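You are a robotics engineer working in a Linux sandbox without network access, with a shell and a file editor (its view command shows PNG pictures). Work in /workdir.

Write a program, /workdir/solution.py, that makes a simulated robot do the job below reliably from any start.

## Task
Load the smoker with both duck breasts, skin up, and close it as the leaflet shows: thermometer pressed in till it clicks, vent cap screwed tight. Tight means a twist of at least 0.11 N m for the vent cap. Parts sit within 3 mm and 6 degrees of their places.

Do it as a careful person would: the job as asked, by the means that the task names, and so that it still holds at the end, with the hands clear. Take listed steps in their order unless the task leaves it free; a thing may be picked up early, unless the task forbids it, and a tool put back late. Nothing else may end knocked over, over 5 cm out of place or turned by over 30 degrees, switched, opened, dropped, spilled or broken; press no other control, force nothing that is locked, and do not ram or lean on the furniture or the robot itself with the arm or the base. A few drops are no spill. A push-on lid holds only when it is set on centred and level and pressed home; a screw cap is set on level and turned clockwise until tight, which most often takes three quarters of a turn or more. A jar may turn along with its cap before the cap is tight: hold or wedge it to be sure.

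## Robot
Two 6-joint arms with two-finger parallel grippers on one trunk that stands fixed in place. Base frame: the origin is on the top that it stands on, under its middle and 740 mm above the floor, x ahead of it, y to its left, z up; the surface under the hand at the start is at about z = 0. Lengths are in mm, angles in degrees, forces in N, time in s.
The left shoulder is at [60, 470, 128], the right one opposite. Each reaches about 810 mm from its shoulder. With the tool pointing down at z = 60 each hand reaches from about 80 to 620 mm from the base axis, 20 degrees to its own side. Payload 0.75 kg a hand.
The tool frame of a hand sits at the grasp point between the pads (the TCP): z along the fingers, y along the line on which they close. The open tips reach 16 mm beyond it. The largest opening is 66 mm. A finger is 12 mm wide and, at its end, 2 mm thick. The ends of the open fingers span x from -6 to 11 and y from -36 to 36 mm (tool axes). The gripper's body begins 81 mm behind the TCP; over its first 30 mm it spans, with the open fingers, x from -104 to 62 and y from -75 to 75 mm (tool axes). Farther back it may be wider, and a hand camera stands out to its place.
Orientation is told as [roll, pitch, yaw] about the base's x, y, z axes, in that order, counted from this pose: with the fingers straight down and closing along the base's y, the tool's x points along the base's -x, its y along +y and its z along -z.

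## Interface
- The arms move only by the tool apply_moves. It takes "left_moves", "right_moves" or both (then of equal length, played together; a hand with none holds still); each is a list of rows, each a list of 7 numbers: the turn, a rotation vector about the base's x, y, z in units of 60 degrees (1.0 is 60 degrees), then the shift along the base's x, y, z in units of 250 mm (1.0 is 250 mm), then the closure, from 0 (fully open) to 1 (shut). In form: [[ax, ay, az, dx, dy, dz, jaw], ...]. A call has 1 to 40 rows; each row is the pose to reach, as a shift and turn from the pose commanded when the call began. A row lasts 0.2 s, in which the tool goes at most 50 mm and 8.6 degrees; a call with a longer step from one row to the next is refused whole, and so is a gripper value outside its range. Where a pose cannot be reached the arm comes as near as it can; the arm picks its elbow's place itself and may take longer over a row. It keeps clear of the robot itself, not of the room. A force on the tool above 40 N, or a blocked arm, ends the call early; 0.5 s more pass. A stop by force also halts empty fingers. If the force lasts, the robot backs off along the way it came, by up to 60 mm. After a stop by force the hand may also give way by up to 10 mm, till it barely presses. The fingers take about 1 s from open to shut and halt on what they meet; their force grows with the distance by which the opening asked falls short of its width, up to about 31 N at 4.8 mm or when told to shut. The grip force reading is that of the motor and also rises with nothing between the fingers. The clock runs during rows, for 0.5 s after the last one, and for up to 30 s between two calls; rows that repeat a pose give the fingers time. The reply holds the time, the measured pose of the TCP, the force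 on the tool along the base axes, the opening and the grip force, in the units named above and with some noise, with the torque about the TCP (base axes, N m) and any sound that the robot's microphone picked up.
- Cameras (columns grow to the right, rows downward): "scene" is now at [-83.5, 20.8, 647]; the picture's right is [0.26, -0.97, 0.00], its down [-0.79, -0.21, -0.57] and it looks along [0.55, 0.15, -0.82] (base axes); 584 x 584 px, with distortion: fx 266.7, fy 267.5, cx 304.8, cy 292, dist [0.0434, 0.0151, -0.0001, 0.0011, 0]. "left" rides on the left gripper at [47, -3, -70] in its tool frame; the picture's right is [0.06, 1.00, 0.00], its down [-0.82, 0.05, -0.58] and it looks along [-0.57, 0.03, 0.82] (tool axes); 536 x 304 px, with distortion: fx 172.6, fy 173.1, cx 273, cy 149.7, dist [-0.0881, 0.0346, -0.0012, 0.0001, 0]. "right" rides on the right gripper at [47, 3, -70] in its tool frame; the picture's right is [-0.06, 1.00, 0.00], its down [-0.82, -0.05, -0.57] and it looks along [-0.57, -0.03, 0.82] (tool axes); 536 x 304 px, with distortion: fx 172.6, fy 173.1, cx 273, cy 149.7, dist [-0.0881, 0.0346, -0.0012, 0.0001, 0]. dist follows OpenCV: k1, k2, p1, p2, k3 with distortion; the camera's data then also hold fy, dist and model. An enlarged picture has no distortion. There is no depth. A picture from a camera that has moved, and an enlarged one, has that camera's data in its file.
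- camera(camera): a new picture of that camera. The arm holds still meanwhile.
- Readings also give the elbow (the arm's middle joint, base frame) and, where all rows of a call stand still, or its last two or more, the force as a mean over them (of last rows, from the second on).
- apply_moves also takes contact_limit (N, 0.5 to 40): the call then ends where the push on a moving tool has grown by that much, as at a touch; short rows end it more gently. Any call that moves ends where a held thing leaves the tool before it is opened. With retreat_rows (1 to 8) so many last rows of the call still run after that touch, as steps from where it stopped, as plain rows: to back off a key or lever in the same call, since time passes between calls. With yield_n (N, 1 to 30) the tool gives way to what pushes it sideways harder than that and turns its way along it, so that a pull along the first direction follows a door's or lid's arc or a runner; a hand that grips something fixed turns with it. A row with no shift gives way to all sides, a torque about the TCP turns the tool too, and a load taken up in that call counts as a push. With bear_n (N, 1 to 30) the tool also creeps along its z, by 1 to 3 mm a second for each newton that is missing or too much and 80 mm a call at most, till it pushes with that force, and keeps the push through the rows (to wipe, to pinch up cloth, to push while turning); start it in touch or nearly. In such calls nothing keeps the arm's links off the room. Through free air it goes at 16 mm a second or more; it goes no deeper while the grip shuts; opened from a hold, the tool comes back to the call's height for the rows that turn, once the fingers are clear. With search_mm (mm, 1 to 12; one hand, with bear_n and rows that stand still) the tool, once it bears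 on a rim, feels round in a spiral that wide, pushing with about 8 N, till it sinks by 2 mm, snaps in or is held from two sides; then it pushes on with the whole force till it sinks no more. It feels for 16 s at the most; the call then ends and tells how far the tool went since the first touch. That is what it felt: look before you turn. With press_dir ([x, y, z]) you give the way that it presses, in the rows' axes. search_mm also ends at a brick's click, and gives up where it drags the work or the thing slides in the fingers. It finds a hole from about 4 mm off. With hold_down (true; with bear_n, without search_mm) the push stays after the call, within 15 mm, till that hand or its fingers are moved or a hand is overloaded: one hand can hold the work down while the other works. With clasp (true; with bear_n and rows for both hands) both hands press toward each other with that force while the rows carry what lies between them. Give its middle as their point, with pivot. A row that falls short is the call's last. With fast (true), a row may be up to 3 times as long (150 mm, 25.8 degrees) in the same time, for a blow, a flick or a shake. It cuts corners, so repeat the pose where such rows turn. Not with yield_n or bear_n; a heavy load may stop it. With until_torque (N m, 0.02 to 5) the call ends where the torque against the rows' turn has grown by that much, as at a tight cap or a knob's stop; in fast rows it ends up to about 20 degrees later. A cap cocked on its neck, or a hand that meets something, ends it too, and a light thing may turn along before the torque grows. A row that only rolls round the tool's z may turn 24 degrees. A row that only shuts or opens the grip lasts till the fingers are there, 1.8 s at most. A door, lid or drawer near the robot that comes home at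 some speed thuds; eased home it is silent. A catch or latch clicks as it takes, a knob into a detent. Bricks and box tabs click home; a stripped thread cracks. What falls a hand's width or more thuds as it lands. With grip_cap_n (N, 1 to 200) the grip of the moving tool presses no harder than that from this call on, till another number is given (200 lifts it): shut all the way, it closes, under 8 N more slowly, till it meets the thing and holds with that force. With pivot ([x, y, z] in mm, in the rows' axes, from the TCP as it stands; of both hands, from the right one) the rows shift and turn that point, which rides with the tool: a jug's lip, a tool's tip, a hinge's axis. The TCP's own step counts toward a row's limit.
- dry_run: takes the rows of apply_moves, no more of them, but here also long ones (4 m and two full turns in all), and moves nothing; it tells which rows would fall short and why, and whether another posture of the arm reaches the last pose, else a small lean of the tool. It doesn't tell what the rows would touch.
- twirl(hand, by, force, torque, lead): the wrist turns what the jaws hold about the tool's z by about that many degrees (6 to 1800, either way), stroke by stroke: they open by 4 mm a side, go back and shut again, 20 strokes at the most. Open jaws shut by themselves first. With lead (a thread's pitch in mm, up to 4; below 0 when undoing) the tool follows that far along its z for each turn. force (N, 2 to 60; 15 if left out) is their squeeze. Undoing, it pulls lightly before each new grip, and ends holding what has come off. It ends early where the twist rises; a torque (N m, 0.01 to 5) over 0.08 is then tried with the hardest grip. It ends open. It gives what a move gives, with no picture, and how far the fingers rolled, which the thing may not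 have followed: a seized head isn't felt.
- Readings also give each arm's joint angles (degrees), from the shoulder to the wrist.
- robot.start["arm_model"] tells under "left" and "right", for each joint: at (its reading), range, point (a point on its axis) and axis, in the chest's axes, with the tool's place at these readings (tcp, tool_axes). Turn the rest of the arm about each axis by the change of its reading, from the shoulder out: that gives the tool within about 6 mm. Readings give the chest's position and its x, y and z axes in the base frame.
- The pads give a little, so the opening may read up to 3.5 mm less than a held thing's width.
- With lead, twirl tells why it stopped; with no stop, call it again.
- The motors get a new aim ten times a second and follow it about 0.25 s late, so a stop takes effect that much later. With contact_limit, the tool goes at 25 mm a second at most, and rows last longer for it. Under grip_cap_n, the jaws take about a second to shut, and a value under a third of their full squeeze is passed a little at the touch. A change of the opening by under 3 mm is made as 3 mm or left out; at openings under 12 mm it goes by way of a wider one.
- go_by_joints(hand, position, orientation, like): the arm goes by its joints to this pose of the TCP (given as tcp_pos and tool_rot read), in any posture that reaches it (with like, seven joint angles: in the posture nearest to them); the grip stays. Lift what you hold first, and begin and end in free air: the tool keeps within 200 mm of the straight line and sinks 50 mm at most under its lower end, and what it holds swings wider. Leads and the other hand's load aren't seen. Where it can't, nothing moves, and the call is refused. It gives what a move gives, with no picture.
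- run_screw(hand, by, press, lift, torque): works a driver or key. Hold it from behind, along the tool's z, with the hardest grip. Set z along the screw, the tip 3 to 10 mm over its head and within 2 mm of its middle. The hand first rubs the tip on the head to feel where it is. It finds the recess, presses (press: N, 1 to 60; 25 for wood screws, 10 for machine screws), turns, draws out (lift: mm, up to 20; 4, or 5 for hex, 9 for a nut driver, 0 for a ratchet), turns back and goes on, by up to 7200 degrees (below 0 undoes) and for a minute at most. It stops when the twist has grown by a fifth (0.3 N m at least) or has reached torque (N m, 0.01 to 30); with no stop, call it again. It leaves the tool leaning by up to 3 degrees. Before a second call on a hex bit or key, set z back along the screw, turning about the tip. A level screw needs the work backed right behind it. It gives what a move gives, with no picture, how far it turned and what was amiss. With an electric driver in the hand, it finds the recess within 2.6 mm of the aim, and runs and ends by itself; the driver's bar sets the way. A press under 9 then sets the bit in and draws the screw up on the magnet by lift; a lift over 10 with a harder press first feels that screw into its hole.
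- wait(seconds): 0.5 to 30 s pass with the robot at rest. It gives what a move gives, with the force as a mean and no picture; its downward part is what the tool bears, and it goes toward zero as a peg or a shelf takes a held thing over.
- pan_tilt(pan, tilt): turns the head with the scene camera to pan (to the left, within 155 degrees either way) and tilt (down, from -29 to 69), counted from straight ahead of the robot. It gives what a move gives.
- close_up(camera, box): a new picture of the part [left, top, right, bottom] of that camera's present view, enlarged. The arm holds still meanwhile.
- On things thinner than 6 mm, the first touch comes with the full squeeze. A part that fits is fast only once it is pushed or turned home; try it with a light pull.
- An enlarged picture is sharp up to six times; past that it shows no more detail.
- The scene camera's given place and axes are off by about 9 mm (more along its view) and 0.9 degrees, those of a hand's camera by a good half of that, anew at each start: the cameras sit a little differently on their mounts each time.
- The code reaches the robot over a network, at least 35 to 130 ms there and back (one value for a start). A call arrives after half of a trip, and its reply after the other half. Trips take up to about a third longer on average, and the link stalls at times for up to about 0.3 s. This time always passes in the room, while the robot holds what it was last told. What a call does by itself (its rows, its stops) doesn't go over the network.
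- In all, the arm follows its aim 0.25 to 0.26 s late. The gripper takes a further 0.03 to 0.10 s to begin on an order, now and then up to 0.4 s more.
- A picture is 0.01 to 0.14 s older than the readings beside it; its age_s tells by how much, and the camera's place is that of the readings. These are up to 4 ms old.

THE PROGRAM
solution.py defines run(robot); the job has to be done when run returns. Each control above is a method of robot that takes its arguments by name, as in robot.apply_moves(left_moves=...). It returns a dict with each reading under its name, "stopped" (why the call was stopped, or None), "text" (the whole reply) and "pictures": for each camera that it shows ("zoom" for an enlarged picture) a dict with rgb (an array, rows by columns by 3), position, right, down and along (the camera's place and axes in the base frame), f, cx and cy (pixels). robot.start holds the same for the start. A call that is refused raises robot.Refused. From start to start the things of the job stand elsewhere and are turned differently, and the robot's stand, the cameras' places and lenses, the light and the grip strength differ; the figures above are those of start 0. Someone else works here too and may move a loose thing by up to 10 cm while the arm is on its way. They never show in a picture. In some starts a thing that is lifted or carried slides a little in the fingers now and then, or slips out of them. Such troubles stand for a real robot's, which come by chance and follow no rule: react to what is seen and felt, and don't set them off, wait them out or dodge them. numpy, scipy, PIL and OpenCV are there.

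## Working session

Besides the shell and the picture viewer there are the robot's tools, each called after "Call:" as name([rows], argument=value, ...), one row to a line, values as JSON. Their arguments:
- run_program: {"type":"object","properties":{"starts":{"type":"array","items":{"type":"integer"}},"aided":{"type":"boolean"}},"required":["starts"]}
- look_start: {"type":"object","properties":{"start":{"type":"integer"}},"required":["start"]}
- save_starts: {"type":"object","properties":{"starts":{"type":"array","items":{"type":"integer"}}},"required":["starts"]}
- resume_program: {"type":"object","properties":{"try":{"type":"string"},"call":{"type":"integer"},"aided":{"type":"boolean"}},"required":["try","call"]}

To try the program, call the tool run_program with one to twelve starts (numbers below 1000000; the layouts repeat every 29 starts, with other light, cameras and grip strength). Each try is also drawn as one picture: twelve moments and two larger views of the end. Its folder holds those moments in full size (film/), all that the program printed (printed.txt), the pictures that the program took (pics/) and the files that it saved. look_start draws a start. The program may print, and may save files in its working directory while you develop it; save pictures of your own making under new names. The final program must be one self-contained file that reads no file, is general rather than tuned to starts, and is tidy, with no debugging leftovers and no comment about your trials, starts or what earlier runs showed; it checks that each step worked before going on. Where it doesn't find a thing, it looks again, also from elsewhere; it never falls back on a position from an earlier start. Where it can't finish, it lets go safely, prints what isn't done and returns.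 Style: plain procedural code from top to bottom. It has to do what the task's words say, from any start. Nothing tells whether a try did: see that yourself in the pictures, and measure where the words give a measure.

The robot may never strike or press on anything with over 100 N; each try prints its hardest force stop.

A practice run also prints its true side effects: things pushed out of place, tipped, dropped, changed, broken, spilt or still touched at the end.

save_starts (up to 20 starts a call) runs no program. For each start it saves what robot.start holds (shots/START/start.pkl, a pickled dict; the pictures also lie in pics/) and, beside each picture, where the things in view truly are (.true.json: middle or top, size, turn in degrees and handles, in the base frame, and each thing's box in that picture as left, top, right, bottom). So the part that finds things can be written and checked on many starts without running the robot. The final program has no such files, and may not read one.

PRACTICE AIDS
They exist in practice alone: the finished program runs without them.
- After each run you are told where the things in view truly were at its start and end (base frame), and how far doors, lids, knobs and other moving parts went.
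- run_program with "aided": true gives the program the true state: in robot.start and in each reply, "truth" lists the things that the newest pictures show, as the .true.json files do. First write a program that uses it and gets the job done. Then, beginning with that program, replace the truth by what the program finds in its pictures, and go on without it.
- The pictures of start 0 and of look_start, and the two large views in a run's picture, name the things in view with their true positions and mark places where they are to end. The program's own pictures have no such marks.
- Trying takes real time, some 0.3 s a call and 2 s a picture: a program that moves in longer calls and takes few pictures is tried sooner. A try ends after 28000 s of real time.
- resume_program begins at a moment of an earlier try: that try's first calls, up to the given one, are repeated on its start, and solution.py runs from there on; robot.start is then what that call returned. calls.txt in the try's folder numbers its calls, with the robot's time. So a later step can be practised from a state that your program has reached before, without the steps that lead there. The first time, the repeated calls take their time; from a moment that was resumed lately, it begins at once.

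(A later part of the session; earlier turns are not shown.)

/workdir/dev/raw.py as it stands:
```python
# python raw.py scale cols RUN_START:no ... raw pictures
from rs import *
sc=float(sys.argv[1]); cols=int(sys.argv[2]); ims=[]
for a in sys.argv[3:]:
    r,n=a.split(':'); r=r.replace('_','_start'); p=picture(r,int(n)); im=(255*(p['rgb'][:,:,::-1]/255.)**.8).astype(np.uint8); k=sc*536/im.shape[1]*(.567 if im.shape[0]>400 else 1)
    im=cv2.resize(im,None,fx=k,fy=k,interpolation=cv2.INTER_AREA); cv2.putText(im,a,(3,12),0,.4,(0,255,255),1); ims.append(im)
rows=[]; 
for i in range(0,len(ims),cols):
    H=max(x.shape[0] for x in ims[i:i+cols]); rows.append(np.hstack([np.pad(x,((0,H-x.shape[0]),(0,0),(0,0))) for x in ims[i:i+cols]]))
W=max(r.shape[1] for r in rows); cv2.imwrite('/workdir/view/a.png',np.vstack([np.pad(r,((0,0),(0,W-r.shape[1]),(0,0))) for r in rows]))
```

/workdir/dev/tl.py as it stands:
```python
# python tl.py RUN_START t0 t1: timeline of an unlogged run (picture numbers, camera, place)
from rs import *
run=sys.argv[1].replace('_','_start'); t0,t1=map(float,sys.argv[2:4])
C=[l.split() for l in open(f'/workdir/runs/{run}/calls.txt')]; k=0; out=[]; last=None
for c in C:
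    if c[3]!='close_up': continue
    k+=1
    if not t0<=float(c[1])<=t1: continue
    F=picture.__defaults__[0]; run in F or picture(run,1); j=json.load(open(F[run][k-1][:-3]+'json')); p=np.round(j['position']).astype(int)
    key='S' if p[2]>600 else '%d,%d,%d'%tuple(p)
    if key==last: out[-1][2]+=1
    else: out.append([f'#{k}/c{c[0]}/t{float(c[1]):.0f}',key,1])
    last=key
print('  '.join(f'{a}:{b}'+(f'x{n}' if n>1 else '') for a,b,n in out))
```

View /workdir/view/a.png

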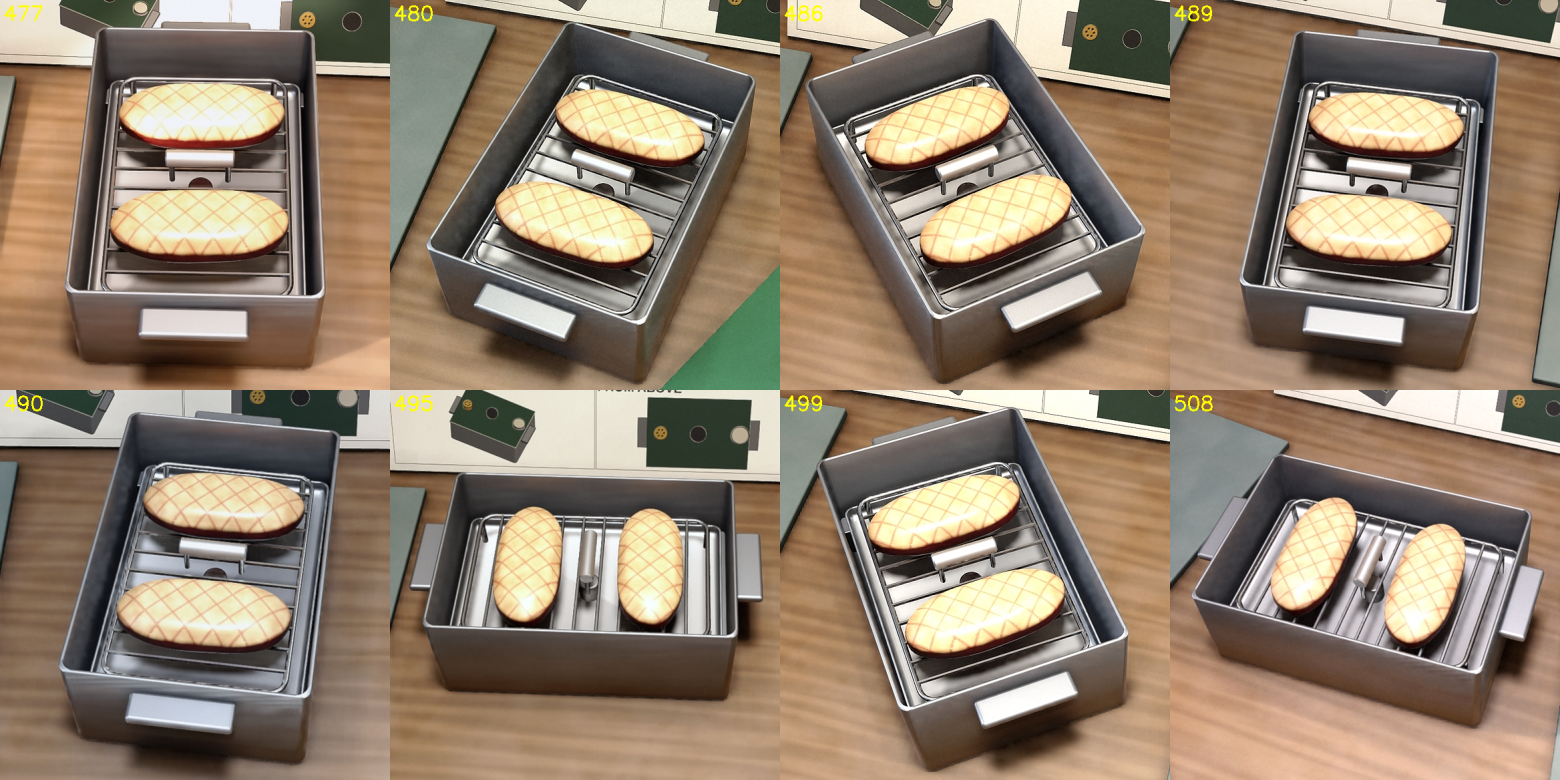

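View /workdir/runs/046_start480/film.png

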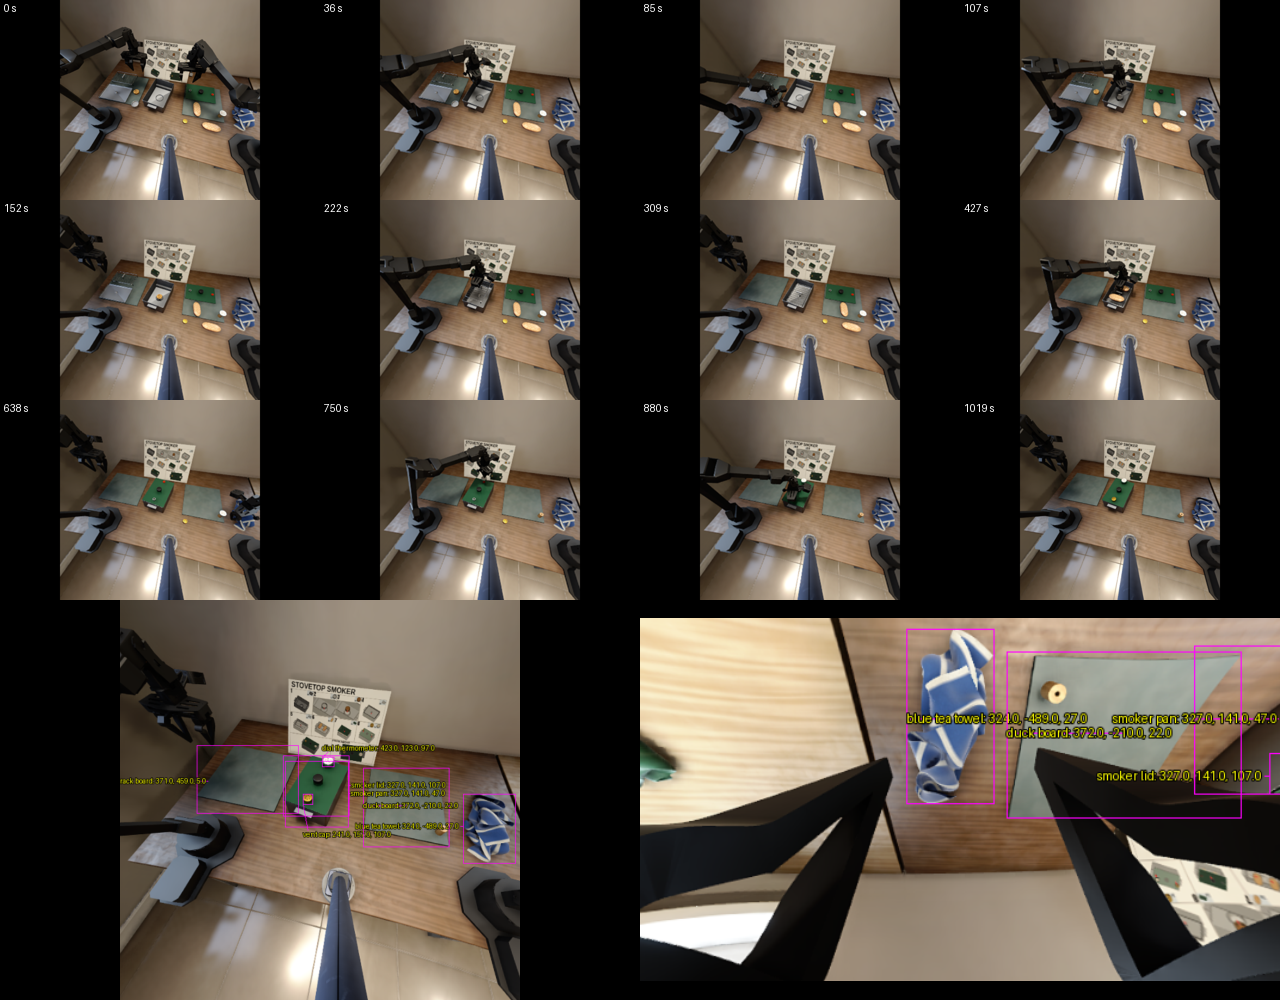

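```bash
cd /workdir/dev; python raw.py 0.62 6 046_492:242 046_498:278 046_480:293 046_480:298 046_480:300 046_480:302 046_480:303 046_480:316 046_480:317 046_480:193 046_480:347 046_480:359 046_480:391 046_495:335 046_495:357 046_495:374 046_495:161 046_499:128 046_486:177 046_486:255 046_486:277 046_489:204 046_489:218 046_489:219; python tl.py 046_480 455 600 | cut -c1-1500; awk '$2>470 && $2<580' ../runs/046_start480/calls.txt | grep -v close_up | tr '\n' ';' | cut -c1-1500
```

```text
#290/c503/t459:451,-232,180  #291/c505/t461:450,-234,144  #292/c507/t463:450,-233,111  #293/c510/t466:450,-233,138  #294/c512/t474:214,-73,148  #295/c513/t474:S  #296/c515/t477:217,-76,123  #297/c516/t477:Sx2  #299/c526/t498:248,-96,186  #300/c530/t502:257,-105,152  #301/c532/t504:266,-112,121  #302/c539/t510:266,-113,149  #303/c548/t537:Sx13  #316/c563/t574:176,-181,253  #317/c568/t587:239,-96,180  #318/c571/t590:237,-100,146  #319/c573/t591:238,-98,145  #320/c575/t593:237,-102,113  #321/c578/t596:236,-102,140
511 474.1 s apply_moves;514 476.8 s apply_moves;517 478.4 s apply_moves;518 479.6 s apply_moves;519 481.4 s apply_moves;521 486.6 s apply_moves;522 487.4 s go_by_joints;523 493.9 s apply_moves;524 496.9 s apply_moves;525 498.1 s apply_moves;527 499.9 s apply_moves;528 500.7 s apply_moves;529 501.4 s apply_moves;531 503.6 s apply_moves;533 504.6 s apply_moves;534 505.4 s apply_moves;535 506.2 s apply_moves;536 507.0 s apply_moves;537 508.4 s apply_moves;538 510.2 s apply_moves;540 513.0 s apply_moves;541 515.0 s apply_moves;542 518.6 s apply_moves;543 520.2 s apply_moves;544 523.5 s apply_moves;545 532.1 s apply_moves;546 535.8 s apply_moves;547 536.7 s go_by_joints;561 573.3 s apply_moves;562 574.5 s apply_moves;564 578.8 s apply_moves;565 579.7 s go_by_joints;
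```

View /workdir/view/a.png

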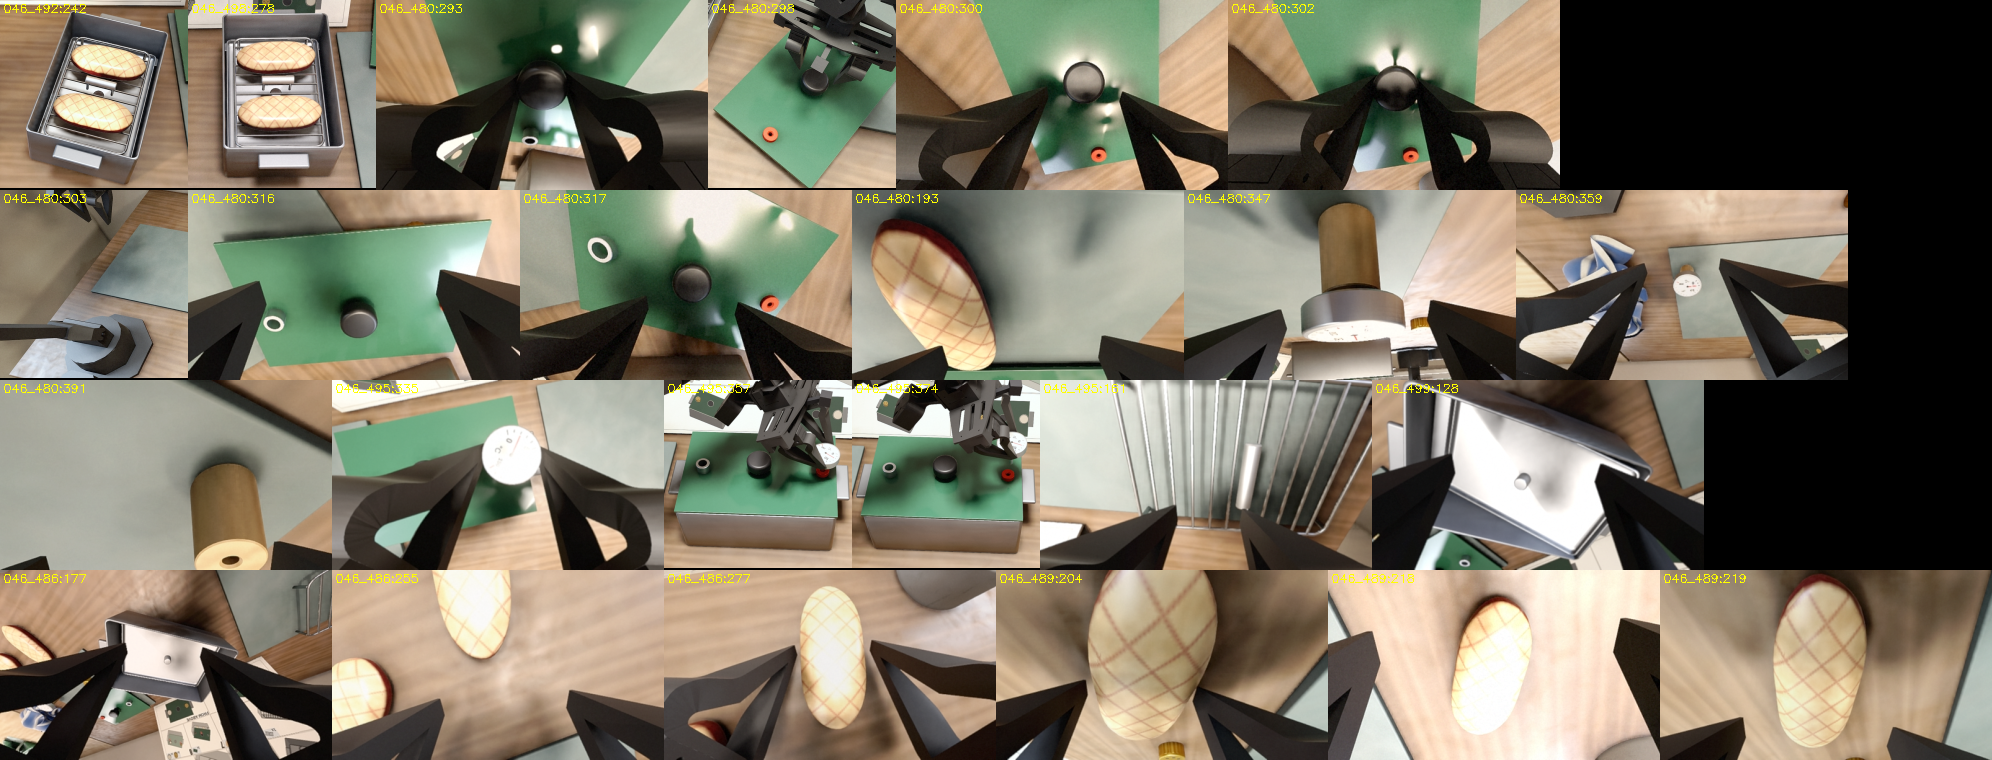

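```bash
cd /workdir; cmp solution.py dev/sol_045.py && echo "same as tested"; grep -n "^import\|^from\|open(\|print(\|pickle\|truth\|imread\|imwrite" solution.py; grep -n "#" solution.py | cut -c1-150
```

```text
same as tested
7:import itertools
9:import cv2
10:import numpy as np
2130:        print('The work was broken off:', error)
2132:    print('Not done: ' + ', '.join(todo) if todo else 'The smoker is loaded and closed.')
18:# ---------------------------------------------------------------- poses
65:# ---------------------------------------------------------------- arms
101:# ---------------------------------------------------------------- shapes
102:# A part's frame lies in the middle of its foot. A solid is (round, x, y, a, b, bottom, top, wall).
103:# An edge sample is a point, its direction and a radius: with a radius it is a rod's outline.
280:# ---------------------------------------------------------------- belief
281:# An arm's errors are its joints' offsets, their play, their sag under its own weight, their sag under
282:# a load and its base's place.
440:# ---------------------------------------------------------------- fitting edges to pictures
675:# ---------------------------------------------------------------- finding parts
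683:# Per kind: the height and the outline of its rim, the step of the search in yaw, its colour and that one's weight.
689:# Per kind: a colour, the points of the part that show it, how much of it is enough, and its weight.
999:# ---------------------------------------------------------------- moving
1000:# A joint rests short of its command by its sag and, against its last motion, by its friction.
1150:# ---------------------------------------------------------------- planning
1153:# Per kind: the height of the fingertips on the part, its width there and the squeeze.
1161:# A breast's outline is skewed against its length.
1447:# ---------------------------------------------------------------- searching
1645:# ---------------------------------------------------------------- taking and putting
1647:# Per kind: the heights over its seat of the last pause and of the release.
1650:# Per kind: how far it may seem to be off its seat, sideways, upward and by angle.
1896:# ---------------------------------------------------------------- pressing and screwing
1989:# ---------------------------------------------------------------- the job
```

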